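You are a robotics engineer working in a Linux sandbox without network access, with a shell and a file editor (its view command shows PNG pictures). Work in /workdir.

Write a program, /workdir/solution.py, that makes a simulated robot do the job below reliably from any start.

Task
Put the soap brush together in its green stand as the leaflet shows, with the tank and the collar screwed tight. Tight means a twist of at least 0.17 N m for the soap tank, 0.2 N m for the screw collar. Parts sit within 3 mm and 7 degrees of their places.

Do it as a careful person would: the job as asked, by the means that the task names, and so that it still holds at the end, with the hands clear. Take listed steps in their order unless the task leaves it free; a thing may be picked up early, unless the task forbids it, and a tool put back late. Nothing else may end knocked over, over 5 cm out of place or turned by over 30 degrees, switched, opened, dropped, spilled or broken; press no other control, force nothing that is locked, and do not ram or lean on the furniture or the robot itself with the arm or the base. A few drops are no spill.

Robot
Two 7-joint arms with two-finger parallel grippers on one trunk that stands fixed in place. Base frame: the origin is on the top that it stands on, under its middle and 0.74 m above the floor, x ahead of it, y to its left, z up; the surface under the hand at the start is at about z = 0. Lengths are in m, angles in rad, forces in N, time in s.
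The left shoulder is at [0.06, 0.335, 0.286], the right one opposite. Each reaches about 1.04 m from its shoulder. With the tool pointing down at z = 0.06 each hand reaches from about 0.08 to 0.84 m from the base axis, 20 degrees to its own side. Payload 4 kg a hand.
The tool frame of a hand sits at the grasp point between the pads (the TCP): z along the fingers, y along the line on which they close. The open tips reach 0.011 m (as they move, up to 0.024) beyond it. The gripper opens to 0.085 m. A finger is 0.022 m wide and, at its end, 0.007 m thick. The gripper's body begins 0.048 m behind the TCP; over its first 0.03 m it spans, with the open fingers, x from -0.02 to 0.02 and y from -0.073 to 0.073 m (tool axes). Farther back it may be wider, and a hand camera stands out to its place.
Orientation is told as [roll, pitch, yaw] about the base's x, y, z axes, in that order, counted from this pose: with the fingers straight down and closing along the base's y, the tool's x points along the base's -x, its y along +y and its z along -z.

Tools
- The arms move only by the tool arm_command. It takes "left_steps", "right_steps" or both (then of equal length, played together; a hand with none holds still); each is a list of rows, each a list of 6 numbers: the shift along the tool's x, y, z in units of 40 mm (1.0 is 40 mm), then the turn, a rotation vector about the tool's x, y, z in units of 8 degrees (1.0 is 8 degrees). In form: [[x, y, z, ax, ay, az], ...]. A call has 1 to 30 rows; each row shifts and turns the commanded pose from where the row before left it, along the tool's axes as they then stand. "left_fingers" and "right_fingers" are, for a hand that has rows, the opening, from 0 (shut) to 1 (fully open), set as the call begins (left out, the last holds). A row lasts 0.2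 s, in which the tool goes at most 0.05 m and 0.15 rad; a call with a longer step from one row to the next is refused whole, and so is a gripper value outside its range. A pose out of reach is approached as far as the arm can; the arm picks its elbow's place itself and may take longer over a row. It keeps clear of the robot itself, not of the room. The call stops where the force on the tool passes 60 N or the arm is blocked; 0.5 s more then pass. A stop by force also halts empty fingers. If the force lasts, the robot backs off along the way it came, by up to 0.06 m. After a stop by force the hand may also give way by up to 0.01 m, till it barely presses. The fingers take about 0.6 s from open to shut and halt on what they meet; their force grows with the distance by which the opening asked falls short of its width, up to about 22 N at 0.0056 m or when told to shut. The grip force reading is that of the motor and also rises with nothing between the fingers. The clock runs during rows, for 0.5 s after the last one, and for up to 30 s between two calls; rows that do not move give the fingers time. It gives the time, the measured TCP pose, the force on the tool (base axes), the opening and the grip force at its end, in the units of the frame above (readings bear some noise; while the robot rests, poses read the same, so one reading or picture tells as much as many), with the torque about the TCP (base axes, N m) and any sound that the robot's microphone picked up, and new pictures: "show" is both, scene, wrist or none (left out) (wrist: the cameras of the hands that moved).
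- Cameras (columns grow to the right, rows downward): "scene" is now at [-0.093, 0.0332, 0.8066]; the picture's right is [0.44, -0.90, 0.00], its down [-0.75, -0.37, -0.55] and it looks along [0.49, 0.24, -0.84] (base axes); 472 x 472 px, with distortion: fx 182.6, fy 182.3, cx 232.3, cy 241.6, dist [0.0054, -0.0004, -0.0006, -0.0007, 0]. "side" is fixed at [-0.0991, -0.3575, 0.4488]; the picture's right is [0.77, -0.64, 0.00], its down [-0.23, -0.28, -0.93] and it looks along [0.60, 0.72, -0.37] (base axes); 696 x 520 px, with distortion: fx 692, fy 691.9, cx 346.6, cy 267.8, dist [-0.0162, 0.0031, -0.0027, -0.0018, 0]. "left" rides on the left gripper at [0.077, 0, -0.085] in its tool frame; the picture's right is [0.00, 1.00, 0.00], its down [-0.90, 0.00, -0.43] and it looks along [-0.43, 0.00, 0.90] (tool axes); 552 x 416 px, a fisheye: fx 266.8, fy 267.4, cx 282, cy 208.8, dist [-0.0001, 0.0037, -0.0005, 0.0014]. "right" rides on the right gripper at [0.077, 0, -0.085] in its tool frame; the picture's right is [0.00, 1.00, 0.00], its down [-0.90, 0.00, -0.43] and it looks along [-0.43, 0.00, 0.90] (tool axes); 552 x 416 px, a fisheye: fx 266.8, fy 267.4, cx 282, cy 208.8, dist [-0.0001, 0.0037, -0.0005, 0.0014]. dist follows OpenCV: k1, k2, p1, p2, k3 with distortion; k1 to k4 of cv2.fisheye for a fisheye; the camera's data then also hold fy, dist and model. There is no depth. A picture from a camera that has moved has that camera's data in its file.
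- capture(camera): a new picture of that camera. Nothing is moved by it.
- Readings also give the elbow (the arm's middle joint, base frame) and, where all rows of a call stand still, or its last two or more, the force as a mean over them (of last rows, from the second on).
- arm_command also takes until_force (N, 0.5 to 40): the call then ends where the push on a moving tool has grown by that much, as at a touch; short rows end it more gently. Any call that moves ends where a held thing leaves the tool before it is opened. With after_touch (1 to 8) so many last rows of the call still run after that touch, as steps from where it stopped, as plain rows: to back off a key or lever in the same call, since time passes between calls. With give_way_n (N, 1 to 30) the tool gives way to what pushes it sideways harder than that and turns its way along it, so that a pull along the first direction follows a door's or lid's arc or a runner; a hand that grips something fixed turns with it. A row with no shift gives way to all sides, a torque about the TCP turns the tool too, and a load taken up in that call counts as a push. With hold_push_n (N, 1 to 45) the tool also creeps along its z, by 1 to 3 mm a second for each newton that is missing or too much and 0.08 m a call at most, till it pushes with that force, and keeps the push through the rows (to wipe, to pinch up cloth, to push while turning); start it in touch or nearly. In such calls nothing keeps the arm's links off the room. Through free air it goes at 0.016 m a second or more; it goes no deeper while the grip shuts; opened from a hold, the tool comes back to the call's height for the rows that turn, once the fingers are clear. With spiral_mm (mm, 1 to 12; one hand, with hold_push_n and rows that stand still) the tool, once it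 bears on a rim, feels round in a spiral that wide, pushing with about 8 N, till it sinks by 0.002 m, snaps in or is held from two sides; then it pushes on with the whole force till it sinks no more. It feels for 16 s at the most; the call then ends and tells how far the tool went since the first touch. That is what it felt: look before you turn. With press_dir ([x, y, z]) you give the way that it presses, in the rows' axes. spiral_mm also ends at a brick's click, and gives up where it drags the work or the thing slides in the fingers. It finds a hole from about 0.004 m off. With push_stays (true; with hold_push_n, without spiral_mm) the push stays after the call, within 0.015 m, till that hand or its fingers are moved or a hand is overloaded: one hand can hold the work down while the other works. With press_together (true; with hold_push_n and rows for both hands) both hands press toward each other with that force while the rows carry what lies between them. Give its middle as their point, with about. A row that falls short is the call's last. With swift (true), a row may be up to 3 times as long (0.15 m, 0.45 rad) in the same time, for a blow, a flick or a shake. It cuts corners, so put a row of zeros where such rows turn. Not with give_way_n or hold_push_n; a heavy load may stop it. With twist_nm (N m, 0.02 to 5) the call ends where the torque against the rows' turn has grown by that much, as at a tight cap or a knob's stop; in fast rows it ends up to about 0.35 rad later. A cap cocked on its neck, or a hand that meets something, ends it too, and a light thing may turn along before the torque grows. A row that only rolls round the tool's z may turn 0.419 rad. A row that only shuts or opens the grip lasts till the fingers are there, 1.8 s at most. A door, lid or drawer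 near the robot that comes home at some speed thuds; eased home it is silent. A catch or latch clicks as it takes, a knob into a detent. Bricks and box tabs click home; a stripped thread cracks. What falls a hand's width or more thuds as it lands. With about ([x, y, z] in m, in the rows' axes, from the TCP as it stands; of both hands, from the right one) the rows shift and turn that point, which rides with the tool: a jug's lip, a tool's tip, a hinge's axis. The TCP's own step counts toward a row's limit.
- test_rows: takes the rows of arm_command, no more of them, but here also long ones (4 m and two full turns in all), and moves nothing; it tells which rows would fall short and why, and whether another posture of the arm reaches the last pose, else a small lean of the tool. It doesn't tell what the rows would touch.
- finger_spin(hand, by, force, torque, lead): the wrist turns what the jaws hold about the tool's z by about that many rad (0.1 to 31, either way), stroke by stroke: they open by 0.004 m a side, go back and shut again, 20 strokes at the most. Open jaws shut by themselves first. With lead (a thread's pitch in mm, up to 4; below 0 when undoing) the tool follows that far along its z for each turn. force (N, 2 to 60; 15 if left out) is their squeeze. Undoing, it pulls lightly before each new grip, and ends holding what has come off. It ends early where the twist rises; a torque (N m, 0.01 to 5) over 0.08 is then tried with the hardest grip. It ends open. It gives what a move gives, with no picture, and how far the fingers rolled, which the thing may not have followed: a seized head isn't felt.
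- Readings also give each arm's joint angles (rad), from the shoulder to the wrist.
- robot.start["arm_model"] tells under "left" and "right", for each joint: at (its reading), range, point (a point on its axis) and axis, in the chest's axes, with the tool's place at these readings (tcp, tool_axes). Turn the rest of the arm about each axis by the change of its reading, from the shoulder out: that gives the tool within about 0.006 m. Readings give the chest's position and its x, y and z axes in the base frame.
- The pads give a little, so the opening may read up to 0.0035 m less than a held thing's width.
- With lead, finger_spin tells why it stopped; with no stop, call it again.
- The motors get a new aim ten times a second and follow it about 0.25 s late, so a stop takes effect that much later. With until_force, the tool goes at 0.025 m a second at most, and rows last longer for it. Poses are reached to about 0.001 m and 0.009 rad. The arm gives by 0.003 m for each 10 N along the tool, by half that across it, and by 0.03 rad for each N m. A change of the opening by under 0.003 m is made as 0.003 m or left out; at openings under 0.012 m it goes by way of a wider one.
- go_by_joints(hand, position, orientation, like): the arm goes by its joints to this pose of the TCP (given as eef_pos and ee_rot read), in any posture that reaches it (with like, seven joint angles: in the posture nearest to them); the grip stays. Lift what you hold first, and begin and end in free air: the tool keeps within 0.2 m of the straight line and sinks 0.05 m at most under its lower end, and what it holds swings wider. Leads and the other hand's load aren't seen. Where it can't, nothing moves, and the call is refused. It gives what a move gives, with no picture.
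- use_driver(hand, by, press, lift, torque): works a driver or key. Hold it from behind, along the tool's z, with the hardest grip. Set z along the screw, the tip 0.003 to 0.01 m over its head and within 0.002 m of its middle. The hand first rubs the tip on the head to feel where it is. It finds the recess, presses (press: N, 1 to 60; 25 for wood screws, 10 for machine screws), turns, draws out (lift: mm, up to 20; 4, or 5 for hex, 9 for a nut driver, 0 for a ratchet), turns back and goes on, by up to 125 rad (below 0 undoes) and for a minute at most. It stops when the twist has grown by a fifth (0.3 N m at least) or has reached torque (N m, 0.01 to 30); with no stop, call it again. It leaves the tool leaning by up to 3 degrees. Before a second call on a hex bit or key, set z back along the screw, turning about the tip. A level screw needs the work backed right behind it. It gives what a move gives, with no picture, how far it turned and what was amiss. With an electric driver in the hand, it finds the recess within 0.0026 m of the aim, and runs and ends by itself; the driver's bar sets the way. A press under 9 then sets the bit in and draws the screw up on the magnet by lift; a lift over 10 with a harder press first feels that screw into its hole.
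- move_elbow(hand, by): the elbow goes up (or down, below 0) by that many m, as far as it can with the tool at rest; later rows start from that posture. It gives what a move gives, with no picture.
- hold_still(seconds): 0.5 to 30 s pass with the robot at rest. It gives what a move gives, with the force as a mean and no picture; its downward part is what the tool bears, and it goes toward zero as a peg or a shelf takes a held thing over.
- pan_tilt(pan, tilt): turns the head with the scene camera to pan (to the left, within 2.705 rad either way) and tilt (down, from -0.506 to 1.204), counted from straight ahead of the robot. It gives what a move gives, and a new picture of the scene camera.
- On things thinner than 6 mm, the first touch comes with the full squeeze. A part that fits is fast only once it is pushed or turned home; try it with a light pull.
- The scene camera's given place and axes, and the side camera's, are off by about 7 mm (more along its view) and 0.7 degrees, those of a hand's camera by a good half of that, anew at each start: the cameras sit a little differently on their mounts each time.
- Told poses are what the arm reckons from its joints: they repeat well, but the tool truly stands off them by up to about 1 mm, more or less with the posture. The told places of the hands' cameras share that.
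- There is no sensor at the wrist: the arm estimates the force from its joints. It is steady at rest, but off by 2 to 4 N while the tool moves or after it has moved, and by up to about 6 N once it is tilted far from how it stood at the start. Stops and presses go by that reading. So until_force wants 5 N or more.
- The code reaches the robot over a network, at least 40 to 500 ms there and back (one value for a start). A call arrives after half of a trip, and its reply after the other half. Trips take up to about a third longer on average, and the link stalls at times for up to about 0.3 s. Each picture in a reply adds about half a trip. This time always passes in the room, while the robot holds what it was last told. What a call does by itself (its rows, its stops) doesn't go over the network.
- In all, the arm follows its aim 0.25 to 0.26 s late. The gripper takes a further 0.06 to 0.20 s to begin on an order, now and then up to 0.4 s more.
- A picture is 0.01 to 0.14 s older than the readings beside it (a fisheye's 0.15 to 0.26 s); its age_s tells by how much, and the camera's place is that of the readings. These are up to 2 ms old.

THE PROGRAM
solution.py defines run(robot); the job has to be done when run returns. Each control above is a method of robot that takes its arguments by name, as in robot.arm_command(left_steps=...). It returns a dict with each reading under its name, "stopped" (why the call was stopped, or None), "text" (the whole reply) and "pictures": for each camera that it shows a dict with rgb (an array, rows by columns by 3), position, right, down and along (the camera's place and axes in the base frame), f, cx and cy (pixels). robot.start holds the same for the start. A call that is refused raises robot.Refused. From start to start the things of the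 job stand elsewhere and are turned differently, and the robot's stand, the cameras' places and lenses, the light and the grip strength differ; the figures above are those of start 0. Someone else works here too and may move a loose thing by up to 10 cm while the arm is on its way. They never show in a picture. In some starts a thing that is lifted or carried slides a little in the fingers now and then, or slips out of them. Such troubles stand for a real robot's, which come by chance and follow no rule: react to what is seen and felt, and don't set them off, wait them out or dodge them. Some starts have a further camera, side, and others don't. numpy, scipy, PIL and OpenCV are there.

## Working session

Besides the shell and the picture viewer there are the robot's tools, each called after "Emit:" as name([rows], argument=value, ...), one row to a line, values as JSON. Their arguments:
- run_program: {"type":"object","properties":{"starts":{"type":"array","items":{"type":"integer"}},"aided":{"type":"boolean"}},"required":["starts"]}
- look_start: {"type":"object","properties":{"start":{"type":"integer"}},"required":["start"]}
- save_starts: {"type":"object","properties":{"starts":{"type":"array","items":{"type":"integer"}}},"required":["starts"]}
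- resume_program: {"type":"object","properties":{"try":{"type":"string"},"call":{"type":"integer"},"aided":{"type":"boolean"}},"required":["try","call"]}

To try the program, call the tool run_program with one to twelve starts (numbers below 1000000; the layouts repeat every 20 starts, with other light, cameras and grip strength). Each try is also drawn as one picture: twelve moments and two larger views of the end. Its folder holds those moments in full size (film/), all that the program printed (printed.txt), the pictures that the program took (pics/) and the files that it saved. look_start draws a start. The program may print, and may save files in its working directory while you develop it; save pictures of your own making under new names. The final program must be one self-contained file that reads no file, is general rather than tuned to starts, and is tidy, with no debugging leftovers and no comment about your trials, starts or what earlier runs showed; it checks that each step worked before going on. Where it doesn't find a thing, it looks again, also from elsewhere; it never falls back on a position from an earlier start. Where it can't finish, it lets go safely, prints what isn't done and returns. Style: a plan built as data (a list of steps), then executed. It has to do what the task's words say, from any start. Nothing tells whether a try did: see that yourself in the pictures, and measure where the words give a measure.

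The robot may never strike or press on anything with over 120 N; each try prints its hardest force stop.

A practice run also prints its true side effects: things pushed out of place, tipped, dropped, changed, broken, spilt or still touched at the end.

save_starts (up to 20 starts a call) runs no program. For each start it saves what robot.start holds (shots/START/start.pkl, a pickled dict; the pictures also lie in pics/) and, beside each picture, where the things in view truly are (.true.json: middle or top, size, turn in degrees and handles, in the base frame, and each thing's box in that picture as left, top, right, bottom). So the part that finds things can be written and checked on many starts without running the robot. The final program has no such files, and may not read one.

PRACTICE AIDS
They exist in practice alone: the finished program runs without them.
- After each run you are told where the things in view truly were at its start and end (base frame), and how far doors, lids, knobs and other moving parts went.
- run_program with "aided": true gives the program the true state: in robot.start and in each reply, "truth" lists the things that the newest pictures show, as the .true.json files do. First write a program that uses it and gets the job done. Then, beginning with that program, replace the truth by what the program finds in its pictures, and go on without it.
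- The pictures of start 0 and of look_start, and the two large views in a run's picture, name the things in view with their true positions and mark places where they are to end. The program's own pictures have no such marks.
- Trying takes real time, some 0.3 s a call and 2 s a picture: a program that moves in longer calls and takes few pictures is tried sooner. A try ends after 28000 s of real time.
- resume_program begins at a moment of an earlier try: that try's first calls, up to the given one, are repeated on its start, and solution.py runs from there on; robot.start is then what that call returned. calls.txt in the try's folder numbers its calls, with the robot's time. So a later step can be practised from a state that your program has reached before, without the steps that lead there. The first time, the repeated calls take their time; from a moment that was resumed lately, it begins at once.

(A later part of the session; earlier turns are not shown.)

```bash
cd /workdir && cat src/e_motion.py src/f_plans.py
```

```text
# ---------------------------------------------------------------- motion

ROW_SHIFT, ROW_TURN = 0.04, math.radians(8)
STILL = [0.0] * 6
PARKED = {"left": ((0.33, 0.64, 0.34), 1.4), "right": ((0.33, -0.48, 0.34), -1.4)}
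FENCE = np.array([(1, 0, 0.693), (0.894, 0.447, 0.787), (0, 1, 0.8), (0, -1, 0.66)])     # a x + b y stays under c
DETOUR = np.array([0.5, 0.3, 0.2, 0.4, 0.5, 0.5, 0.3])     # how far a detour strays, by joint


class Rig:
    """The robot, its latest readings, and what is known of the table."""

    def __init__(self, robot):
        self.robot, self.readings = robot, robot.start
        self.arms = [Arm(self, hand) for hand in HANDS]
        self.room, self.things, self.dice = None, {}, np.random.default_rng(0)
        head = np.array(robot.start["pictures"]["scene"]["position"])
        mast = [(*(head * t), 0.036) for t in np.linspace(0, 1, 21)]
        posts = [(*at(arm.kinematics.shoulder, z), 0.058) for arm in self.arms for z in np.linspace(0.03, 0.3, 8)]
        self.trunk = np.array(mast + posts)

    def other(self, arm):
        return self.arms[1 - self.arms.index(arm)]

    def clearance(self, spheres, ignore=()):
        """The least gap between these spheres and the room, the trunk or a part."""
        centres = spheres[:, :3]
        gaps = [thing.distance(centres) for part, thing in self.things.items() if part not in ignore]
        gaps.append(self.room.distance(centres) if self.room else centres[:, 2] - Room.TALLEST)
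        gaps.append((FENCE[:, 2] - centres[:, :2] @ FENCE[:, :2].T).min(axis=1))
        return min((np.min(gaps, axis=0) - spheres[:, 3]).min(), gap_between(spheres, self.trunk))

    def in_sight(self, view, thing):
        """Whether a thing stands near the camera with nothing between them."""
        line = np.linspace(thing.middle + 0.03 * unit(view.place - thing.middle), view.place, 20)
        spheres = np.column_stack([line, np.full(len(line), thing.part.radius)])
        return view.worth(thing.middle) > 4 and self.clearance(spheres, [thing.part]) > -0.003


class Arm:
    def __init__(self, rig, hand):
        self.rig, self.hand = rig, hand
        self.kinematics = Kinematics(rig.robot.start, hand)
        self.camera = Camera(rig.robot.start["pictures"][hand], self.position, self.axes)
        self.aim = (self.position, self.axes)
        self.load = None        # the held part as a Thing in the tool frame

    def reading(self, name):
        return np.array(self.rig.readings[f"{self.hand}_{name}"], float)

    position = property(lambda self: self.reading("eef_pos"))
    axes = property(lambda self: axes_from_angles(self.reading("ee_rot")))
    joints = property(lambda self: self.reading("joint angles"))
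    width = property(lambda self: float(self.reading("width")))
    parked = property(lambda self: np.linalg.norm(self.position - PARKED[self.hand][0]) < 0.02)

    def spheres(self, posture, opening=None):
        """The forearm, the hand and its load at a posture."""
        tcp, axes, joints, _ = self.kinematics.forward(posture)
        hand = hand_spheres(self.width if opening is None else opening)
        if self.load:
            hand = np.vstack([hand, self.load.spheres()])
        return np.vstack([link_spheres(joints, tcp), placed(hand, tcp, axes)])

    def upper_arm(self, posture):
        joints = self.kinematics.forward(posture)[2]
        return np.column_stack([np.linspace(joints[1], joints[3], 8), np.full(8, 0.062)])

    def grips(self, part):
        return -0.0017 < self.width - part.width * MM < 0.003

    def look(self):
        picture = self.rig.robot.capture(camera=self.hand)["pictures"][self.hand]
        return View(picture, self.camera, self.position, self.axes, self.width)

    def command(self, rows, opening=None, **stops):
        """Sets the fingers if asked, then plays rows, 30 to a call; returns why they were stopped, or None."""
        options = dict(stops)
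        if opening is not None:
            rows = [STILL, *rows]
            options[f"{self.hand}_fingers"] = float(np.clip(opening / FULL_OPENING, 0, 1))
        for first in range(0, len(rows), 30):
            options[f"{self.hand}_steps"] = np.array(rows[first:first + 30], float).tolist()
            self.rig.readings = self.rig.robot.arm_command(**options)
            if self.rig.readings["stopped"]:
                break
        return self.rig.readings["stopped"]

    def set_opening(self, opening):
        if abs(opening - self.width) > 0.002:
            self.command([STILL], opening)

    def slide(self, position, axes=None, opening=None, step=0.04, **stops):
        """A straight move with a steady turn from the pose last commanded; tells whether one of `stops` ended it."""
        start, start_axes = self.aim
        axes = start_axes if axes is None else axes
        shift, turn = start_axes.T @ (position - start), Rotation.from_matrix(start_axes.T @ axes).as_rotvec()
        count = max(1, math.ceil(np.linalg.norm(shift) / step), math.ceil(np.linalg.norm(turn) / 0.14))
        rows = [np.r_[Rotation.from_rotvec(-turn * k / count).apply(shift) / ROW_SHIFT, turn / ROW_TURN] / count
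                for k in range(count)]
        stopped = self.command(rows, opening, **stops)
        self.aim = (position, axes)
        if stopped:
            way = unit(position - start)
            self.aim = (start + way * (way @ (self.position - start)), self.axes if turn @ turn > 1e-3 else axes)
        if np.linalg.norm(self.aim[0] - self.position) > 0.008 or stopped and not stops:
            self.aim = (self.position, self.axes)
            raise Trouble(f"the {self.hand} hand fell short of its aim ({stopped or 'out of reach'})")
        return bool(stopped)

    def rise(self, by, **options):
        return self.slide(self.aim[0] + by * UP, **options)

    def wiggle(self, radius, press):
        """Goes once round a small circle, aimed this much lower than the tool stands."""
        position, axes = self.aim
        circle = [radius * level(angle) - press * UP for angle in np.arange(7) * math.pi / 3]
        shifts = np.diff([np.zeros(3), *circle, -press * UP], axis=0)
        stopped = self.command([np.r_[axes.T @ shift / ROW_SHIFT, 0, 0, 0] for shift in shifts])
        self.aim = (self.position if stopped else position - press * UP, axes)

    def raised(self, posture, height):
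        """A like posture with the tool at that height, drawn in or out as far as the reach asks."""
        tcp, axes, _, _ = self.kinematics.forward(posture)
        if tcp[2] >= height:
            return posture
        outward = at(tcp - self.kinematics.shoulder, 0)
        toward_middle = unit(outward) * np.sign(0.45 - np.linalg.norm(outward))
        for give in (0, 0.05, 0.1, 0.15):
            lifted = self.kinematics.refine(at(tcp, height) + give * toward_middle, axes, posture)
            if lifted is not None and self.kinematics.margin(lifted) > 0.03 and abs(lifted - posture).max() < 1.5:
                return lifted
        return posture

    def routes(self, start, goal):
        """Ways to a posture, the simplest first: straight, over ever higher, then by ever wider detours."""
        ends = [(self.raised(start, height), self.raised(goal, height))
                for height in (0.0, 0.13, 0.17, 0.22, 0.28, 0.34, 0.42)]
        for leave, arrive in ends:
            yield [start, leave, arrive, goal]
        dice, (low, high) = self.rig.dice, self.kinematics.limits.T
        for spread in np.linspace(0.2, 1.0, 4000):
            leave, arrive = (ends[dice.integers(len(ends))][k] for k in (0, 1))
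            shares = np.sort(dice.random((dice.integers(1, 3), 1)), axis=0)
            detours = leave + shares * (arrive - leave) + spread * DETOUR * dice.normal(size=(len(shares), 7))
            detours[:, 1] = np.maximum(detours[:, 1] - 0.5 * spread, -0.3)
            yield [start, leave, *np.clip(detours, low + 0.1, high - 0.1), arrive, goal]

    def route(self, goal):
        """Postures on the way to the goal: the simplest way that keeps clear of everything."""
        other = self.rig.other(self)
        other_arm = np.vstack([other.spheres(other.joints), other.upper_arm(other.joints)])

        def gap(posture, spheres):
            return min(self.rig.clearance(spheres), gap_between(spheres, other_arm),
                       gap_between(spheres[LINKS:], self.upper_arm(posture)), min(spheres[:, 2] - spheres[:, 3]))

        ends = [(self.spheres(q), gap(q, self.spheres(q))) for q in (self.joints, goal)]

        @cache
        def clear(posture):
            spheres = self.spheres(np.array(posture))
            wanted = [end_gap - 0.005 + 0.1 * max(np.abs(spheres - end).max() - 0.03, 0) for end, end_gap in ends]
            return gap(np.array(posture), spheres) >= min(0.02, *wanted)

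        for stops in self.routes(self.joints, goal):
            if all(clear(tuple(q)) for step in (4, 0.32, 0.04) for a, b in zip(stops, stops[1:])
                   for q in steps_between(a, b, step, 6 * step)):
                return stops
        raise Trouble(f"the {self.hand} arm has no clear way")

    def travel(self, goal):
        """Goes to a posture in short hops of the joints."""
        stops = self.route(goal)
        for a, b in zip(stops, stops[1:]):
            for posture in steps_between(a, b, 0.7, 3.2) if abs(b - a).max() > 0.002 else ():
                tcp, axes, _, _ = self.kinematics.forward(posture)
                self.rig.readings = self.rig.robot.go_by_joints(
                    hand=self.hand, position=tcp.tolist(), orientation=angles_from_axes(axes).tolist(),
                    like=posture.tolist())
                if self.rig.readings["stopped"]:
                    self.aim = (self.position, self.axes)
                    raise Trouble(f"the {self.hand} arm was {self.rig.readings['stopped']}")
                self.aim = (tcp, axes)

    def go(self, position, axes):
        postures = self.kinematics.postures(np.array(position, float), axes)
        if not postures:
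            raise Trouble(f"a place is out of the {self.hand} hand's reach")
        self.travel(postures[0])

    def park(self):
        position, heading = PARKED[self.hand]
        if not self.parked:
            self.go(position, tool_axes(heading))


def steps_between(start, goal, step, roll_step):
    """Postures after the start, up to the goal."""
    change = np.abs(goal - start)
    count = max(1, math.ceil(change[:6].max() / step), math.ceil(change[6] / roll_step))
    return np.linspace(start, goal, count + 1)[1:]


# ---------------------------------------------------------------- choosing grasps

HEADINGS = np.arange(24) * math.pi / 12
TILTS = (0.0, 0.2, -0.2, 0.35, -0.35)
AMPLE = 0.015           # a gap that needs no bettering
LOOK_BACK = 0.04        # with a part in hand the camera looks from this far aside
HOLDER_TILT, HOLDER_TIPS, HOLDER_REACH = 1.187, 0.0245, 0.012
STROKE = 1.1


def wide(part):
    """An opening between whose fingers the camera sees the part."""
    return min(FULL_OPENING, part.width * MM + 0.026)


def narrow(part):
    """An opening that just passes over the part."""
    return part.width * MM + 0.014


def grip_pose(part, foot, heading, tilt):
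    """Where the tool holds a standing part."""
    axes = tool_axes(heading, tilt)
    contact = min(0.007, (part.height - part.tips * MM) / 2)
    height = part.tips * MM + 0.011 * abs(math.sin(tilt)) + contact * math.cos(tilt)
    return foot + height * UP - (tip_reach(part.width * MM) - contact) * axes[:, 2], axes


def pick_poses(thing, heading, tilt):
    """(position, axes, opening) well over a part, just over it and round it."""
    part = thing.part
    position, axes = grip_pose(part, thing.foot, heading, tilt)
    over = position + (part.height - part.tips * MM) * UP
    return [(over + 0.06 * UP, axes, wide(part)), (over + 0.012 * UP, axes, wide(part)), (position, axes, narrow(part))]


def place_poses(part, xy, top, heading, tilt):
    """(position, axes, opening) with a held part beside the stack, over it and on it."""
    position, axes = grip_pose(part, at(xy, 0), heading, tilt)
    return [(position + (top + 0.03) * UP - LOOK_BACK * level(heading), axes, narrow(part)),
            (position + (top + 0.012) * UP, axes, narrow(part)),
            (position + (part.seat + part.thread) * MM * UP, axes, narrow(part))]


def holder_poses(xy, top, heading):
    """The poses on the way to holding the seated bristle head from the side, just over the stand's rim."""
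    axes = tool_axes(heading, HOLDER_TILT)
    corner = at(xy, HOLDER_TIPS) + HOLDER_REACH * level(heading)
    position = corner + 0.011 * axes[:, 0] - tip_reach(HEAD.width * MM) * axes[:, 2]
    back = position - 0.02 * level(heading)
    return [(place, axes, FULL_OPENING) for place in (back + (top + 0.01) * UP, back + 0.04 * UP, back, position)]


def sinking(part, turned):
    return min(part.thread * MM, turned / (2 * math.pi) * PITCH)


def turner_pose(part, xy, heading, rolled=0.0, turned=0.0):
    """Where the tool holds a part that has been turned so far on its thread, `rolled` into a stroke."""
    tips = (69 if part is TANK else part.seat + part.thread + part.tips) * MM - sinking(part, turned)
    return at(xy, tips + tip_reach(part.width * MM)), tool_axes(heading + STROKE / 2 - rolled)


def follow(arm, poses, ignore, first=None):
    """Like postures for a run of poses, and the least gap that they leave; no postures if one is out of reach."""
    postures = arm.kinematics.postures(*poses[0][:2])[:1] if first is None else [first]
    for position, axes, _ in poses[1:] if postures else ():
        postures.append(arm.kinematics.refine(position, axes, postures[-1]))
        if postures[-1] is None or arm.kinematics.margin(postures[-1]) < 0.05:
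            return [], 0.0
    gaps = [arm.rig.clearance(arm.spheres(posture, pose[2]), ignore) for posture, pose in zip(postures, poses)]
    return postures, min(gaps, default=0.0)


def ways(arm, poses_for, ignore):
    """(merit, heading, first posture) for each heading at which the arm can take a run of poses."""
    found = []
    for heading in HEADINGS:
        postures, gap = follow(arm, poses_for(heading), ignore)
        if postures:
            margin = min(map(arm.kinematics.margin, postures))
            found.append((min(gap, AMPLE) + 0.05 * min(gap, 0.04) + 0.002 * min(margin, 0.5), heading, postures[0]))
    return found


@dataclass
class Grasp:
    """How a part is taken and how it is put in its place."""

    merit: float
    arm: Arm
    tilt: float
    pick_heading: float
    place_heading: float

    def resembles(self, other):
        return self.arm is other.arm and abs(wrap(self.pick_heading - other.pick_heading)) < 0.5


def choose_grasp(rig, thing, stack, failed):
    """The roomiest and quickest way to bring a thing to the stack, unlike the ways that have failed."""
    part, xy, top = thing.part, rig.things[STAND].foot, top_of(rig, stack)
    grasps = []
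    for tilt in TILTS:
        for arm in rig.arms:
            picks = ways(arm, lambda heading: pick_poses(thing, heading, tilt), [part])
            places = picks and ways(arm, lambda heading: place_poses(part, xy, top, heading, tilt), [*stack, part])
            for (pick_merit, pick_heading, a), (place_merit, place_heading, b) in product(picks, places):
                effort = abs(a[6] - arm.joints[6]) + 2 * abs(a[6] - b[6]) + 4 * arm.parked + 40 * abs(tilt)
                grasp = Grasp(min(pick_merit, place_merit) - 0.0005 * effort, arm, tilt, pick_heading, place_heading)
                grasp.merit -= 0.004 * sum(map(grasp.resembles, failed))
                grasps.append(grasp)
        best = max(grasps, key=lambda grasp: grasp.merit, default=None)
        if best and best.merit > AMPLE - 0.005:
            break
    if not best or best.merit < -0.015:
        raise Trouble(f"no hand has room to take the {part.name}")
    return best


@dataclass
class Hold:
    """How one hand holds the brush while the other screws a part on, and the postures in which they begin."""

    merit: float
    holder: Arm
    heading: float
    holder_posture: np.ndarray
    turner_posture: np.ndarray


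def choose_hold(rig, part, stack, failed):
    """The roomiest way for both hands to screw a part on, unlike the ways that have failed."""
    xy, top = rig.things[STAND].foot, top_of(rig, stack)
    holds = []
    for holder, heading in product(rig.arms, np.arange(36) * math.pi / 18):
        turner = rig.other(holder)
        strokes = [(*turner_pose(part, xy, heading, rolled), narrow(part)) for rolled in (0, STROKE / 2, STROKE)]
        turning, turner_gap = follow(turner, [(strokes[0][0] + 0.08 * UP, *strokes[0][1:]), *strokes], stack)
        poses = holder_poses(xy, top, heading)
        for first in holder.kinematics.swings(*poses[0][:2]) if turning else ():
            holding, holder_gap = follow(holder, poses, stack, first)
            if holding:
                a, b = holder.spheres(holding[-1]), turner.spheres(turning[2])
                gap = min(turner_gap, holder_gap, gap_between(a[:LINKS], b), gap_between(a, b[:LINKS]), 0.03)
                merit = gap + 0.03 * min(0.3, *map(holder.kinematics.margin, holding))
                merit -= 0.005 * abs(first[2]) + 0.001 * abs(first[4])
                merit -= 0.01 * sum(hold.holder is holder and abs(wrap(hold.heading - heading)) < 0.3 for hold in failed)
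                holds.append(Hold(merit, holder, heading, first, turning[0]))
    best = max(holds, key=lambda hold: hold.merit, default=None)
    if not best or best.merit < -0.015:
        raise Trouble("the hands have no room to hold and turn the brush")
    return best


def choose_lookout(rig, stack):
    """A hand and a pose from which to see the stack between the open fingers."""
    position = at(rig.things[STAND].foot, top_of(rig, stack) + 0.085)
    found = [(merit - 0.0005 * abs(posture[6] - arm.joints[6]), arm, heading) for arm in rig.arms
             for merit, heading, posture in ways(arm, lambda heading: [(position, tool_axes(heading), FULL_OPENING)], stack)]
    if not found:
        raise Trouble("the stand is out of reach")
    _, arm, heading = max(found, key=lambda way: way[0])
    return arm, position, tool_axes(heading)


def top_of(rig, stack):
    return max(rig.things[part].foot[2] + part.height for part in stack)
```

```bash
cd /workdir && cat src/g_job.py
```

```text
# ---------------------------------------------------------------- the job

FIND = ("find", None)
PLAN = [FIND,
        ("fit", HEAD), ("fit", VALVE), ("fit", SPRING), ("fit", PISTON),
        ("fit", TANK), ("screw", TANK),
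        ("fit", BUTTON),
        ("fit", COLLAR), ("screw", COLLAR)]
ATTEMPTS = 7

SURVEY = [("left", (0.33, 0.36, 0.32), 1.9), ("left", *PARKED["left"]),
          ("right", (0.25, 0.05, 0.30), 2.9), ("right", (0.33, 0.10, 0.30), 1.57), ("right", (0.55, -0.12, 0.35), 0.0),
          ("right", (0.32, -0.05, 0.30), -0.9), ("right", *PARKED["right"]),
          ("left", (0.55, 0.36, 0.35), 0.0), ("left", (0.55, 0.10, 0.35), 0.0), ("left", (0.33, 0.17, 0.30), -1.57)]
TABLE = table_grid((0.05, 0.7), (-0.35, 0.65), SCAN_STEP)
WIGGLES = (1 * MM, 1.5 * MM, 2.5 * MM, 3.5 * MM, 3.5 * MM)
FINE_TURN, SPARE_TWIST = 0.08, 0.13


class Job:
    def __init__(self, robot):
        self.rig = Rig(robot)
        self.things = self.rig.things
        self.done = set()
        self.failed = defaultdict(list)     # the grasps and holds that each step has begun with
        self.turned = defaultdict(float)    # how far each part has gone on its thread
        self.doubted = set()
        self.origin = None                  # the pose in which the held part was taken

    @property
    def stack(self):
        """The stand and what is in it, from the bottom up."""
        return [STAND] + [part for part in PARTS if ("fit", part) in self.done]

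    # ---- looking

    def find(self, _):
        """Surveys the table till every part is found, from new sides each time."""
        first = STAND not in self.things
        views = self.survey(0.0)
        if not first:
            self.follow_stack(views)
            self.review_stack()
        for swing in (None, 0.9, -0.9):
            views += self.survey(swing) if swing else []
            missing = self.sight(views, first)
            if not missing:
                return
        raise Lost(f"the {missing[0].name} is nowhere to be seen")

    def survey(self, swing):
        """Pictures from well above the table; with a swing, from other places and sides."""
        arms, views = dict(zip(HANDS, self.rig.arms)), []
        for arm in arms.values():
            if arm.position[2] < 0.3 or arm.width < 0.08:
                arm.slide(at(arm.position, max(arm.position[2], 0.32)), opening=FULL_OPENING)
        if self.rig.room:
            arms["right"].park()
        for hand, position, heading in SURVEY:
            if swing and position != PARKED[hand][0]:
                position, heading = position + 0.05 * np.array([-0.5, swing, 0]), heading + swing
            with suppress(Trouble) if swing else nullcontext():
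                arms[hand].go(position, tool_axes(heading))
                views.append(arms[hand].look())
        return views

    def sight(self, views, first):
        """Places the loose parts and maps the room; returns the parts that the pictures don't show."""
        found = {} if first else {part: self.things[part] for part in self.stack}
        if first:
            calibrate(views, [])
        found |= search(views, [part for part in PARTS if part.radius > 0.012 and part not in found],
                        found.values(), TABLE, 0.01)
        if first:
            calibrate(views, list(found.values()))
        found |= search(views, [part for part in PARTS if part.radius <= 0.012 and part not in found],
                        found.values(), TABLE, 0.004)
        self.things.clear()
        self.things.update(found)
        self.rig.room = Room(views, found.values())
        return [part for part in PARTS if part not in found]

    def seated(self, part):
        """A part as it should now stand in the stack."""
        lift = 0 if ("screw", part) in self.done else part.thread * MM - sinking(part, self.turned[part])
        return standing(part, self.things[STAND].foot, part.seat * MM + lift)

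    def restack(self, xy):
        self.things[STAND] = standing(STAND, xy)
        self.things.update({part: self.seated(part) for part in self.stack})

    def fit_stacked(self, view, part, reach):
        """A part of the stack where the picture shows it, and how well it matches."""
        around = [self.things[other] for other in self.stack if other is not part]
        thing, agreement = fit(view, self.seated(part), reach, around)
        return thing, agreement, overlap(view, thing) if agreement else 0.0

    def locate_stack(self, view, reach=0.006):
        """Sets the stack's place by the highest of its broad parts."""
        part = [part for part in self.stack if part.radius > 0.02][-1]
        thing, agreement, match = self.fit_stacked(view, part, reach)
        if agreement < 0.4 or match < 0.2:
            raise Lost(f"the {part.name} is not where it stood")
        self.restack(thing.foot)

    def follow_stack(self, views):
        """Moves the stack to where most pictures show it."""
        part = [part for part in self.stack if part.radius > 0.02][-1]
        for reach in (0.01, 0.12):
            fits = [self.fit_stacked(view, part, reach) for view in nearest_views(views, self.things[part].middle)]
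            feet = [thing.foot for thing, agreement, match in fits if agreement > 0.35 and match > 0.3]
            if len(feet) > 1:
                return self.restack(np.median(feet, axis=0))
        raise Lost("the stand is nowhere to be seen")

    def shows_seated(self, view, part):
        _, agreement, match = self.fit_stacked(view, part, 0.004 if part is SPRING else 0.0025)
        return agreement > 0.45 and agreement * match > part.least

    def review_stack(self):
        """Looks at the stack from close by, to learn which part is now its highest."""
        arm, position, axes = choose_lookout(self.rig, self.stack)
        self.rig.other(arm).park()
        arm.go(position, axes)
        view = arm.look()
        self.locate_stack(view)
        coming = PARTS[len(self.stack):][:1]
        if coming and coming[0] not in self.things and self.shows_seated(view, coming[0]):
            self.done.add(("fit", coming[0]))
        while self.stack[-1].radius < 0.02 and not self.shows_seated(view, self.stack[-1]):
            self.things.pop(self.stack[-1])
            self.done.remove(("fit", self.stack[-1]))
        self.restack(self.things[STAND].foot)

    def check_loose(self, view, target=None):
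        """Sets the target's place by the picture, and sees that the loose parts round it haven't been moved."""
        for part, thing in self.things.items():
            others = [other for other in self.things.values() if other is not thing]
            if part is target:
                self.things[part], agreement = fit(view, thing, 0.006, others)
                if agreement < 0.3 or agreement * overlap(view, self.things[part]) < 0.1:
                    raise Lost(f"the {part.name} is not where it stood")
            elif part not in self.stack and (target, part) not in self.doubted and self.rig.in_sight(view, thing):
                fitted, agreement = fit(view, thing, 0.005)
                if agreement and agreement * overlap(view, fitted) < 0.07:
                    self.doubted.add((target, part))
                    raise Lost(f"the {part.name} is not where it stood")

    # ---- putting a part in its place

    def fit(self, part):
        grasp = choose_grasp(self.rig, self.things[part], self.stack, self.failed["fit", part])
        self.failed["fit", part].append(grasp)
        arm = grasp.arm
        self.rig.other(arm).park()
        self.pick(arm, part, lambda thing: pick_poses(thing, grasp.pick_heading, grasp.tilt))
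        self.insert(arm, part, grasp)
        height = self.seated(part).middle[2] + 0.05
        self.release(arm, max(height, top_of(self.rig, self.stack) + 0.05 + part.height / 2) - self.seated(part).foot[2])
        view = arm.look()
        if part.radius < 0.02:
            self.locate_stack(view)
        if not self.shows_seated(view, part):
            raise Lost(f"the {part.name} is not seen in its place")
        self.done.add(("fit", part))
        self.restack(self.things[STAND].foot)
        self.locate_stack(view)

    def pick(self, arm, part, poses_for):
        """Takes a loose part after two looks, and lifts it."""
        position, axes, opening = poses_for(self.things[part])[0]
        arm.set_opening(opening)
        arm.go(position, axes)
        self.check_loose(arm.look(), part)
        arm.slide(*poses_for(self.things[part])[1])
        self.check_loose(arm.look(), part)
        _, (over, axes, _), (position, _, opening) = poses_for(self.things[part])
        if np.linalg.norm(over - arm.aim[0]) > 1.5 * MM:
            arm.slide(over)
        if arm.slide(position, axes, opening, until_force=8) and arm.position[2] > position[2] + 2 * MM:
            raise Lost(f"the fingers met something on their way to the {part.name}")
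        arm.set_opening(part.grip)
        if not arm.grips(part):
            raise Lost(f"the fingers did not close on the {part.name}")
        thing = self.things.pop(part)
        arm.load = Thing(part, axes.T @ (thing.foot - position), axes.T @ thing.axis)
        self.origin = (position, axes)
        arm.rise(0.075)

    def check_load(self, arm, view):
        """Sees that the held part still sits in the fingers as it was taken."""
        part = arm.load.part
        if not arm.grips(part):
            raise Lost(f"the {part.name} has slipped out of the fingers")
        if misfit(view, Thing(part, view.tcp + view.tool @ arm.load.foot, view.tool @ arm.load.axis)) > 1.09:
            raise Trouble(f"the {part.name} has slid in the fingers")

    def insert(self, arm, part, grasp):
        """Brings the held part over the stack and feels it down into its seat."""
        def poses():
            return place_poses(part, self.things[STAND].foot, top_of(self.rig, self.stack),
                               grasp.place_heading, grasp.tilt)

        arm.go(*poses()[0][:2])
        view = arm.look()
        self.check_load(arm, view)
        self.locate_stack(view)
        _, (over, axes, _), (seat, _, _) = poses()
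        arm.slide(over, axes)
        for radius in (*WIGGLES, None):
            touched = arm.slide(seat - 0.003 * UP, step=0.0025, until_force=6)
            height = arm.position[2]
            if not arm.grips(part):
                raise Lost(f"the {part.name} has slipped out of the fingers")
            if height < seat[2] + 0.0022:
                return
            if radius:
                arm.wiggle(radius, 0.0025)
                if height - arm.position[2] < 0.0015:
                    arm.rise(0.004)
        raise Trouble(f"the {part.name} does not go down into its seat")

    def release(self, arm, lift):
        part, arm.load = arm.load.part, None
        arm.set_opening(narrow(part) + 0.002)
        arm.rise(lift)

    def put_back(self, arm):
        """Sets the held part down where it was taken."""
        part, (position, axes) = arm.load.part, self.origin
        arm.go(position + 0.05 * UP, axes)
        arm.slide(position + 0.015 * UP)
        arm.slide(position - 0.004 * UP, step=0.0025, until_force=6)
        self.things[part] = Thing(part, position + axes @ arm.load.foot, axes @ arm.load.axis)
        self.release(arm, part.height + 0.03)

    # ---- screwing a part tight

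    def screw(self, part):
        hold = choose_hold(self.rig, part, self.stack, self.failed["screw", part])
        self.failed["screw", part].append(hold)
        holder, turner = hold.holder, self.rig.other(hold.holder)
        turner.park()
        self.take_hold(holder, hold)
        turner.set_opening(wide(part))
        turner.travel(hold.turner_posture)
        self.locate_stack(turner.look())
        position, axes = turner_pose(part, self.things[STAND].foot, hold.heading, 0, self.turned[part])
        turner.slide(position + 0.04 * UP, axes)
        if turner.slide(position, axes, narrow(part), until_force=8) and turner.position[2] > position[2] + 2 * MM:
            raise Lost(f"the fingers met something on their way to the {part.name}")
        self.tighten(holder, turner, part, hold.heading)
        turner.slide(turner.aim[0] + 0.08 * UP, opening=narrow(part))
        turner.park()
        above, _, back, _ = holder_poses(self.things[STAND].foot, top_of(self.rig, self.stack), hold.heading)
        holder.slide(*back)
        holder.slide(*above)
        self.locate_stack(holder.look())
        self.done.add(("screw", part))

    def take_hold(self, holder, hold):
        """Grips the bristle head from the side, so that it can't turn."""
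        holder.set_opening(FULL_OPENING)
        holder.travel(hold.holder_posture)
        view = holder.look()
        self.locate_stack(view)
        self.check_loose(view)
        above, _, back, round_ = holder_poses(self.things[STAND].foot, top_of(self.rig, self.stack), hold.heading)
        holder.slide(*above[:2])
        for position, axes, _ in (back, round_):
            if holder.slide(position, axes, until_force=8) and np.linalg.norm(holder.position - position) > 2 * MM:
                raise Lost("the fingers met something on their way to the bristle head")
        holder.set_opening(HEAD.grip)
        if not holder.grips(HEAD):
            raise Lost("the fingers did not close on the bristle head")

    def twist(self, holder):
        """The clockwise torque about the brush's axis that the resting hand feels."""
        arm = holder.position - self.things[STAND].foot
        return -(holder.reading("torque") + np.cross(arm, holder.reading("wrist_force")))[2]

    def tighten(self, holder, turner, part, heading):
        """Turns in strokes, and toward the thread's end in small steps, till the holding hand feels the twist."""
        xy, length = self.things[STAND].foot, part.thread * MM / PITCH * 2 * math.pi
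        slack = []
        while self.turned[part] < 1.75 * length:
            turner.slide(*turner_pose(part, xy, heading, 0, self.turned[part]), narrow(part))
            slack.append(self.twist(holder))
            before, rolled = self.turned[part], 0.0
            while rolled < STROKE - FINE_TURN:
                step = np.clip(length - 0.9 - self.turned[part], FINE_TURN, STROKE - rolled)
                position, axes = turner_pose(part, xy, heading, rolled + step, before + rolled + step)
                turner.slide(position - 0.5 * MM * UP, axes, None if rolled else part.grip, twist_nm=0.6)
                if not (turner.grips(part) and holder.grips(HEAD)):
                    raise Lost(f"the {part.name} is no longer between the fingers")
                rolled = max(rolled + 0.02, wrap(heading + STROKE / 2 - math.atan2(turner.axes[1, 0], turner.axes[0, 0])))
                self.turned[part] = before + rolled
                if self.feels(holder, np.mean(slack[-5:]) + part.tight + SPARE_TWIST):
                    if self.turned[part] < length - 0.8 * math.pi:
                        raise Trouble(f"the {part.name} binds before it is down")
                    return
        raise Trouble(f"the {part.name} turns without getting tight")

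    def feels(self, holder, twist):
        """Whether the holding hand feels this twist, and still does in the mean of more readings."""
        readings = [self.twist(holder)]
        while np.mean(readings) > twist and len(readings) < 3:
            self.rig.readings = self.rig.robot.hold_still(seconds=0.5)
            readings.append(self.twist(holder))
        return np.mean(readings) > twist

    # ---- after a setback

    def let_go(self):
        """Frees the hands, the higher one first, and takes them well above the table."""
        for arm in sorted(self.rig.arms, key=lambda arm: -arm.position[2]):
            with suppress(Trouble, self.rig.robot.Refused):
                if not arm.load and arm.position[2] < 0.17:
                    arm.set_opening(min(FULL_OPENING, arm.width + 0.014))
                if arm.position[2] < 0.17:
                    arm.slide(at(arm.position, 0.17), until_force=20)
                if arm.load and arm.grips(arm.load.part):
                    self.put_back(arm)
                elif arm.load:
                    arm.load = None
                arm.park()
        if len(self.things) < len(PARTS):
            self.done.discard(FIND)


def run(robot):
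    job, setbacks = Job(robot), Counter()
    while (step := next((step for step in PLAN if step not in job.done), None)) and setbacks[step] < ATTEMPTS:
        verb, part = step
        try:
            getattr(job, verb)(part)
            job.done.add(step)
        except (Trouble, robot.Refused) as trouble:
            print(f"Setback: {trouble}.")
            setbacks[step] += 1
            if isinstance(trouble, Lost):
                job.done.discard(FIND)
            job.let_go()
    job.let_go()
    undone = [f"{verb} the {part.name}" for verb, part in PLAN[1:] if (verb, part) not in job.done]
    print(f"Not done: {', '.join(undone)}." if undone else "The brush is put together and screwed tight.")
```

```bash
cd /workdir && cat src/c_view.py src/d_edges.py src/d_find.py
```

```text
# ---------------------------------------------------------------- pictures

def table_grid(x_range, y_range, step):
    x, y = np.meshgrid(np.arange(*x_range, step), np.arange(*y_range, step), indexing="ij")
    return np.dstack([x, y, np.zeros_like(x)])


def disc(radius):
    return cv2.getStructuringElement(cv2.MORPH_ELLIPSE, (2 * radius + 1, 2 * radius + 1))


class Camera:
    """A hand's camera: its place on the tool as first told, and what has been learnt about it since."""

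    def __init__(self, picture, position, axes):
        self.place = axes.T @ (picture["position"] - position)
        self.axes = axes.T @ Rotation.from_matrix(
            np.column_stack([picture["right"], picture["down"], picture["along"]])).as_matrix()
        self.mount = np.zeros(6)            # a shift and a turn in its own axes that correct the place
        self.table = np.zeros((0, 2))       # tints of the table top in its pictures


class View:
    """A picture of a hand's camera, taken at this pose and opening of the tool."""

    def __init__(self, picture, camera, position, axes, opening):
        self.rgb, self.camera = picture["rgb"], camera
        self.tcp, self.tool, self.opening = position, axes, opening
        self.focal = np.array([picture["f"], picture.get("fy", picture["f"])])
        self.centre = np.array([picture["cx"], picture["cy"]])
        self.dist = np.array(picture["dist"][:4])
        self.size = np.array(self.rgb.shape[1::-1])
        self.remount()
        rows, columns = np.indices(self.rgb.shape[:2])
        self.lens = np.hypot(columns - self.centre[0], rows - self.centre[1]) < 1.05 * self.focal[0]
        self.usable = self.lens & ~self.covered(placed(hand_spheres(opening), position, axes))
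        red, green, blue = np.moveaxis(np.log(cv2.GaussianBlur(self.rgb.astype(np.float32), (0, 0), 0.7) + 6), 2, 0)
        self.raw_tints = np.dstack([red - blue, green - (red + blue) / 2])
        pixels = self.project(table_grid((0.12, 0.48), (-0.08, 0.4), 0.02))
        camera.table = np.vstack([camera.table, self.sample(self.raw_tints, pixels)[self.flag(self.usable, pixels)]])

    @cached_property
    def tints(self):
        """Warmth and greenness of each pixel, less those of the table top round it."""
        tints = self.raw_tints - np.median(self.camera.table, axis=0).astype(np.float32)
        warmth, greenness = np.moveaxis(cv2.GaussianBlur(tints, (0, 0), 1.5), 2, 0)
        bare = ((np.abs(warmth - 0.03) < 0.16) & (np.abs(greenness) < 0.045) & self.usable).astype(np.float32)
        return tints - cv2.blur(tints * bare[..., None], (41, 41)) / (cv2.blur(bare, (41, 41))[..., None] + 0.03)

    @cached_property
    def slopes(self):
        """xx, xy and yy of the colour gradient, in units of the picture's grain."""
        mix = np.array([[0.58, 0.58, 0.58], [1.4, 0, -1.4], [-0.8, 1.6, -0.8]], np.float32)
        image = cv2.GaussianBlur(self.rgb.astype(np.float32) @ mix.T, (0, 0), 0.8)
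        dx, dy = cv2.Scharr(image, -1, 1, 0) / 32, cv2.Scharr(image, -1, 0, 1) / 32
        tensor = np.dstack([(dx * dx).sum(axis=2), (dx * dy).sum(axis=2), (dy * dy).sum(axis=2)])
        return tensor / max(np.median(tensor[..., 0] + tensor[..., 2]), 1.0)

    def remount(self):
        camera = self.camera
        self.place = self.tcp + self.tool @ (camera.place + camera.axes @ camera.mount[:3])
        self.axes = self.tool @ camera.axes @ Rotation.from_rotvec(camera.mount[3:]).as_matrix()

    def project(self, points):
        local = (points - self.place) @ self.axes
        across = np.maximum(np.hypot(local[..., 0], local[..., 1]), 1e-9)
        angle = np.arctan2(across, local[..., 2])
        bent = angle * np.polyval(np.r_[self.dist[::-1], 1.0], np.minimum(angle, 1.5) ** 2)
        return self.centre + self.focal * local[..., :2] * (bent / across)[..., None]

    def worth(self, points):
        """How much this picture can tell about points on the table: more from near by and from above."""
        offset = self.place - points
        reach = np.linalg.norm(offset, axis=-1)
        return np.maximum(offset[..., 2] / reach - 0.45, 0) / reach ** 2

    def covered(self, spheres):
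        """The pixels behind these spheres."""
        mask = np.zeros(self.rgb.shape[:2], np.uint8)
        for *centre, radius in spheres:
            offset = centre - self.place
            reach = np.linalg.norm(offset)
            if reach > 1.3 * radius and offset @ self.axes[:, 2] > 0.2 * reach:
                ring = across_axis(offset / reach, np.arange(16) * math.pi / 8) * radius
                cv2.fillConvexPoly(mask, np.round(self.project(centre + ring)).astype(np.int32), 1)
        return mask > 0

    def silhouette(self, thing, margin):
        """The pixels behind a part's enclosing cylinder."""
        ring = across_axis(thing.axis, np.arange(16) * math.pi / 8) * (thing.part.radius + margin)
        corners = np.vstack([thing.foot + ring, thing.foot + thing.axis * (thing.part.height + margin) + ring])
        mask = np.zeros(self.rgb.shape[:2], np.uint8)
        cv2.fillConvexPoly(mask, cv2.convexHull(np.round(self.project(corners)).astype(np.int32)), 1)
        return mask > 0

    def flag(self, mask, pixels):
        """A mask's value at pixels; False outside the picture."""
        index = np.round(pixels).astype(int)
        inside = ((index >= 0) & (index < self.size)).all(axis=-1)
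        index = np.clip(index, 0, self.size - 1)
        return inside & mask[index[..., 1], index[..., 0]]

    def sample(self, image, pixels):
        flat = pixels.reshape(len(pixels), -1, 2).astype(np.float32)
        values = cv2.remap(image, flat, None, cv2.INTER_LINEAR, borderMode=cv2.BORDER_REPLICATE)
        return values.reshape(pixels.shape[:-1] + image.shape[2:])


def bare_table(view, things):
    """The pixels that surely show the wooden top, a green mat, or one of these things on them."""
    warmth, greenness = np.moveaxis(cv2.GaussianBlur(view.tints, (0, 0), 1.0), 2, 0)
    bare = (warmth > -0.09) & (warmth < 0.25) & (np.abs(greenness) < 0.045)
    bare |= (warmth > -0.58) & (warmth < 0) & (greenness > 0.012 - 0.06 * warmth) & (greenness < 0.12)
    for thing in things:
        bare |= view.silhouette(thing, 0.008)
    bare = cv2.morphologyEx((bare & view.usable).astype(np.uint8), cv2.MORPH_OPEN, disc(8))
    patches, _ = ndimage.label(cv2.erode(bare, disc(2)))
    return (patches > 0) & (np.bincount(patches.ravel()) > 3000)[patches]


class Room:
    """What stands on the table apart from the parts: for each cell, the height at which two pictures see past it."""

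    CELL, TALLEST, MAST_FOOT = 0.008, 0.28, 0.14
    X, Y = (-0.2, 0.9), (-0.7, 0.8)

    def __init__(self, views, things):
        ground = table_grid(self.X, self.Y, self.CELL)
        heights = np.full((len(views), *ground.shape[:2]), self.TALLEST)
        for view, lowest in zip(views, heights):
            bare = bare_table(view, things)
            for z in np.arange(0, self.TALLEST, self.CELL)[::-1]:
                lowest[view.flag(bare, view.project(ground + z * UP))] = z
        self.heights = ndimage.grey_closing(ndimage.grey_opening(np.sort(heights, axis=0)[1], size=2), size=3)
        self.heights = np.minimum(self.heights, np.where(np.linalg.norm(ground, axis=2) < 0.1, self.MAST_FOOT, 1))
        solid = self.heights[:, :, None] > np.arange(self.CELL / 2, self.TALLEST + 0.16, self.CELL)
        self.field = (ndimage.distance_transform_edt(~solid) - ndimage.distance_transform_edt(solid)) * self.CELL
        self.field -= np.sign(self.field) * self.CELL / 2

    def distance(self, points):
        index = (points - [self.X[0], self.Y[0], self.CELL / 2]) / self.CELL
        return ndimage.map_coordinates(self.field, index.T, order=1, mode="nearest")


# ---------------------------------------------------------------- fitting shapes to edges

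@cache
def section(part):
    """Which cells of a quarter-millimetre (radius, height) grid lie well inside the part."""
    corners = np.array(part.outline, float)
    corners[corners[:, 0] == 0, 0] = -1
    inside = np.zeros((400, 400), np.uint8)
    cv2.fillPoly(inside, [np.round(corners[:, ::-1] * 4 + [8, 0]).astype(np.int32)], 1)
    return cv2.erode(inside, disc(1)) > 0


def hides(thing, points, eye):
    """Whether the thing stands between each point and the eye."""
    rays = points[:, None] + unit(eye - points)[:, None] * np.geomspace(0.0008, 0.1, 48)[:, None] - thing.foot
    height = rays @ thing.axis
    radius = np.sqrt(np.maximum((rays * rays).sum(axis=2) - height ** 2, 0))
    cells = np.clip(np.round([radius * 4000, height * 4000 + 8]), 0, 399).astype(int)
    return section(thing.part)[cells[0], cells[1]].any(axis=1)


def edge_marks(thing, view, spacing=2.5):
    """Points, `spacing` pixels apart, and directions along a part's rims and along its contours from this side."""
    eye = view.place - thing.foot
    lift = eye @ thing.axis
    aside = np.linalg.norm(eye - lift * thing.axis)
    toward = unit(eye - lift * thing.axis + 1e-9)
    across = np.cross(thing.axis, toward)
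    step = spacing * np.linalg.norm(eye) / view.focal[0]
    corners = np.array(thing.part.outline) * MM
    marks = []      # angle, radius, height, and the direction's share round, outward and upward
    for (r, z), (next_r, next_z) in zip(corners, np.roll(corners, -1, axis=0)):
        if r > 0:
            count = 2 * math.ceil(math.pi * r / step)
            marks += [(angle, r, z, 1, 0, 0) for angle in (np.arange(count) + 0.5) * 2 * math.pi / count]
        out, up = next_r - r, next_z - z
        if r > 0 and up > 0 and abs(up * r + out * (lift - z)) < up * aside:
            angle = math.acos((up * r + out * (lift - z)) / (up * aside))
            count = round(np.linalg.norm(np.cross(unit(eye), out * across + up * thing.axis)) / step)
            marks += [(side * angle, r + out * t, z + up * t, 0, out, up)
                      for t in (np.arange(count) + 0.5) / max(count, 1) for side in (-1, 1)]
    angle, r, z, round_, out, up = np.array(marks).T[..., None]
    radial = np.cos(angle) * toward + np.sin(angle) * across
    return (thing.foot + r * radial + z * thing.axis,
            unit(round_ * np.cross(thing.axis, radial) + out * radial + up * thing.axis))


def visible_marks(view, thing, around=()):
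    """The marks of a part that neither it nor the things around it hide; the tank is clear."""
    points, directions = edge_marks(thing, view)
    for other in (thing, *(other for other in around if other.part is not TANK)):
        seen = ~hides(other, points, view.place)
        points, directions = points[seen], directions[seen]
    return points, directions


class Sketch:
    """Marks on edges that a view should show, as far as they fall within a mask."""

    def __init__(self, view, points, directions, mask):
        self.view = view
        pixels = view.project(points)
        keep = view.flag(mask, pixels)
        self.share = keep.sum() / max(len(keep), 1)
        self.points, self.pixels = points[keep], pixels[keep]
        along = unit(view.project(self.points + 0.1 * MM * directions[keep]) - self.pixels)
        self.normals = along[:, ::-1] * [1, -1]

    def slopes(self, pixels):
        """The squared slope across and along the edges when the marks stand at these pixels."""
        xx, xy, yy = np.moveaxis(self.view.sample(self.view.slopes, pixels), -1, 0)
        x, y = self.normals.T
        across = np.maximum(xx * x * x + 2 * xy * x * y + yy * y * y, 0)
        return across, xx + yy - across

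    def agreement(self, pixels):
        """How well the picture's edges run like the sketch's: about 0 by chance, 1 at best."""
        across, along = self.slopes(pixels)
        return ((across - along) / (across + along + 4)).mean(axis=-1)

    def strength(self, pixels):
        across, along = self.slopes(pixels)
        return np.log1p(across / (4 + along)).mean(axis=-1)

    def flow(self, shifts):
        """How the marks move in the picture for each of these small shifts of their points."""
        return np.array([self.view.project(self.points + shift) - self.pixels for shift in shifts])


def lattice(count, dimensions=2):
    """Whole-number points of a square or cube round the origin."""
    return np.indices([2 * count + 1] * dimensions).reshape(dimensions, -1).T - count


def align(sketches, flows, reach, weights=None):
    """The mix of flows, each up to `reach`, that best lays sketches on their pictures; and how well they then agree."""
    def rate(measure, mixes):
        return np.average([measure(sketch, sketch.pixels + np.tensordot(mixes, flow, 1))
                           for sketch, flow in zip(sketches, flows)], axis=0, weights=weights)

    steps = 1.5 / np.sqrt(np.square(flows[0]).sum(axis=2).mean(axis=1))
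    counts = np.ceil(reach / steps).astype(int)
    mixes = (np.indices(2 * counts + 1).reshape(len(steps), -1).T - counts) * steps
    for finer in (0.4, 0.2, 0.08):
        mixes = mixes[np.argmax(rate(Sketch.strength, mixes))] + lattice(2, len(steps)) * finer * steps
    best = mixes[np.argmax(rate(Sketch.strength, mixes))]
    return best, rate(Sketch.agreement, best[None])[0]


def fit(view, thing, reach, around=()):
    """The thing shifted over the table onto its edges in the picture, and how well they agree; 0 if it isn't in view."""
    if not view.worth(thing.middle) or not view.flag(view.lens, view.project(thing.middle)):
        return thing, 0.0
    sketch = Sketch(view, *visible_marks(view, thing, around), view.usable)
    if sketch.share < 0.6:
        return thing, 0.0
    shift, agreement = align([sketch], [sketch.flow(np.eye(3)[:2] * MM)], reach / MM)
    return thing.shifted(at(shift, 0) * MM), agreement


def misfit(view, thing):
    """How much better a held part's edges would agree with the picture had it slid or tipped between the pads."""
    points, directions = visible_marks(view, thing)
    closing = view.tool[:, 1]
    between = np.abs((points - view.tcp) @ closing) < view.opening / 2 - 0.3 * MM
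    sketch = Sketch(view, points[between], directions[between], view.lens)
    across = np.cross(closing, unit(thing.middle - view.place))
    flows = sketch.flow([across * MM, np.cross(math.radians(1) * closing, sketch.points - thing.middle)])
    mixes = lattice(24) * [0.35, 0.8]
    strengths = sketch.strength(sketch.pixels + np.tensordot(mixes, flows, 1))
    return strengths.max() / strengths[(np.abs(mixes) <= [1.3, 4]).all(axis=1)].max()


FINGER_EDGES = np.array([     # ends of the edges of one open fingertip, in mm in the tool frame
    [(11, 43, 7.1), (11, 49.1, 7.1)], [(11, 44.2, -27.1), (11, 49.1, -27.1)],
    [(11, 44.2, 5), (11, 44.2, -25)], [(11, 49.1, 5), (11, 49.1, -25)],
    [(7, 42, 8.8), (-7, 42, 8.8)], [(-9.2, 42, 3), (-9.2, 42, -17)]])


def sight_finger(views, side):
    """A point of an open finger, and the pixel at which these pictures of one camera show it."""
    ends = FINGER_EDGES * [1, side, 1] * MM
    points = np.linspace(ends[:, 0], ends[:, 1], 10, axis=1).reshape(-1, 3)
    directions = np.repeat(unit(ends[:, 1] - ends[:, 0]), 10, axis=0)
    sketches = [Sketch(view, view.tcp + points @ view.tool.T, directions @ view.tool.T, view.lens) for view in views]
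    offset, agreement = align(sketches, [np.eye(2)[:, None]] * len(views), 24)
    point = sketches[0].points.mean(axis=0)
    return [(views[0], point, views[0].project(point) + offset)] if agreement > 0.4 else []


# ---------------------------------------------------------------- finding the parts

SCAN_STEP = 0.002
TINT_SCALE = np.array([1, 2.5], np.float32)


def likeness(tints, part):
    """For each pixel, from 0 to 1: whether it has the part's tint, and whether it has any but the table's."""
    tints, wanted = tints * TINT_SCALE, np.array(part.tint, np.float32) * TINT_SCALE
    size = np.linalg.norm(wanted)
    along, off = tints @ wanted / size, np.abs(tints @ [wanted[1], -wanted[0]]) / size
    like = (np.clip((along / size - 0.25) / 0.45, 0, 1) * np.clip(3.5 - along / size, 0, 1)
            * np.clip(2 - off / (0.08 + 0.25 * np.abs(along)), 0, 1))
    return like.astype(np.float32), np.clip(np.hypot(along, off) / 0.1 - 0.7, 0, 1).astype(np.float32)


def band(inner, outer):
    """A kernel that averages over a ring."""
    count = math.ceil(outer / SCAN_STEP)
    radius = np.hypot(*np.mgrid[-count:count + 1, -count:count + 1]) * SCAN_STEP
    kernel = ((radius >= inner) & (radius <= outer)).astype(np.float32)
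    return kernel / kernel.sum()


def blobs(views, part, ground):
    """(score, place) for each patch of the part's tint and size with table round it, the likeliest first."""
    core, ring = band(0, 0.85 * part.radius), band(1.25 * part.radius + 0.004, 1.25 * part.radius + 0.012)
    points = ground + 0.6 * part.height * UP
    total, weight = 0.0, 1.0
    for view in views:
        pixels = view.project(points)
        seen = view.flag(view.usable, pixels).astype(np.float32)
        like, foreign = (view.sample(image, pixels) * seen for image in likeness(view.tints, part))
        core_seen, ring_seen = cv2.filter2D(seen, -1, core), cv2.filter2D(seen, -1, ring)
        inside = cv2.filter2D(like, -1, core) / (core_seen + 1e-3)
        outside = cv2.filter2D(like + foreign, -1, ring) / (2 * ring_seen + 1e-3)
        worth = view.worth(points) * (core_seen > 0.9) * (ring_seen > 0.5)
        total, weight = total + worth * inside * (1 - outside), weight + worth
    scores = total / weight
    peaks = (scores == ndimage.maximum_filter(scores, 9)) & (scores > 0.2)
    return sorted(zip(scores[peaks], ground[peaks]), key=lambda blob: -blob[0])


def overlap(view, thing):
    """From 0 to 1: how well the patch of the part's tint matches its silhouette."""
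    round_ = across_axis(thing.axis, np.linspace(0, 2 * math.pi, 21))
    rings = view.project(np.array([thing.foot + (r * round_ + z * thing.axis) * MM for r, z in thing.part.outline]))
    border = 0.012 * view.focal[0] / np.linalg.norm(thing.middle - view.place)
    low = np.clip(rings.min(axis=(0, 1)) - border, 0, view.size - 1).astype(int)
    high = np.clip(rings.max(axis=(0, 1)) + border, low + 1, view.size).astype(int)
    window = np.s_[low[1]:high[1], low[0]:high[0]]
    shape = np.zeros((high - low)[::-1], np.uint8)
    rings = np.round((rings - low) * 16).astype(np.int32)
    for a, b in zip(rings, np.roll(rings, 1, axis=0)):
        for patch in np.stack([a[:-1], a[1:], b[1:], b[:-1]], axis=1):
            cv2.fillConvexPoly(shape, patch, 1, shift=4)
    near = view.usable[window] & (cv2.distanceTransform(1 - shape, cv2.DIST_L2, 3) < border)
    like = likeness(view.tints[window], thing.part)[0]
    return (like * shape)[near].sum() / (np.maximum(like, shape)[near].sum() + 1)


def nearest_views(views, point):
    worths = [view.worth(point) * view.flag(view.usable, view.project(point)) for view in views]
    return [views[k] for k in np.argsort(worths)[:-5:-1] if worths[k] > 0]


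def judge(views, thing, reach):
    """The thing where it best fits the nearest pictures, and how well it does."""
    fits = [(view, *fit(view, thing, reach)) for view in nearest_views(views, thing.middle)]
    fits = [(fitted.foot, agreement * overlap(view, fitted)) for view, fitted, agreement in fits if agreement]
    if not fits:
        return thing, 0.0
    feet, merits = zip(*fits)
    return Thing(thing.part, np.median(feet, axis=0), thing.axis), np.mean(merits)


def apart(a, b):
    return min(a.distance(b.middle[None])[0], b.distance(a.middle[None])[0]) > 0


def search(views, parts, known, ground, reach):
    """Those of the parts that the pictures show standing on this piece of the table, clear of the known things."""
    options = []
    for part in parts:
        found = [(standing(part, place), score) for score, place in blobs(views, part, ground)]
        found = [(thing, score) for thing, score in found if all(apart(thing, other) for other in known)][:4]
        judged = [(*judge(views, thing, reach), score) for thing, score in found]
        options.append([(thing, merit * score) for thing, merit, score in judged] + [(None, part.least)])
    choices = (choice for choice in product(*options)
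               if all(apart(a, b) for a, b in combinations([thing for thing, _ in choice if thing], 2)))
    return {thing.part: thing for thing, _ in max(choices, key=lambda choice: sum(m for _, m in choice)) if thing}


def calibrate(views, things):
    """Corrects the cameras' mounts till the fingers show where they are and all pictures agree on the things."""
    cameras = list({view.camera: None for view in views})
    fingers = [sight for camera, side in product(cameras, (-1, 1))
               for sight in sight_finger([view for view in views if view.camera is camera], side)]
    fits = [(view, k, *fit(view, thing, 0.005)) for view, (k, thing) in product(views, enumerate(things))]
    sights = [(view, k, view.project(fitted.middle)) for view, k, fitted, agreement in fits if agreement > 0.3]

    def miss(view, point, pixel):
        return (view.project(point) - pixel) / view.focal * np.linalg.norm(point - view.place) / MM

    def misses(unknowns):
        mounts, shifts = np.split(unknowns, [6 * len(cameras)])
        for camera, mount in zip(cameras, mounts.reshape(-1, 6)):
            camera.mount = mount * MM
        for view in views:
            view.remount()
        middles = [thing.middle + at(shift, 0) * MM for thing, shift in zip(things, shifts.reshape(-1, 2))]
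        return np.concatenate([*(miss(*sight) / 0.2 for sight in fingers),
                               *(miss(view, middles[k], pixel) / 0.7 for view, k, pixel in sights),
                               mounts / np.tile([3, 3, 5, 6, 6, 6], len(cameras)), shifts / 20])

    start = np.r_[np.ravel([camera.mount / MM for camera in cameras]), np.zeros(2 * len(things))]
    solved = least_squares(misses, start, loss="soft_l1", f_scale=2).x
    misses(solved)
    for thing, shift in zip(things, solved[6 * len(cameras):].reshape(-1, 2)):
        thing.foot = thing.foot + at(shift, 0) * MM
```

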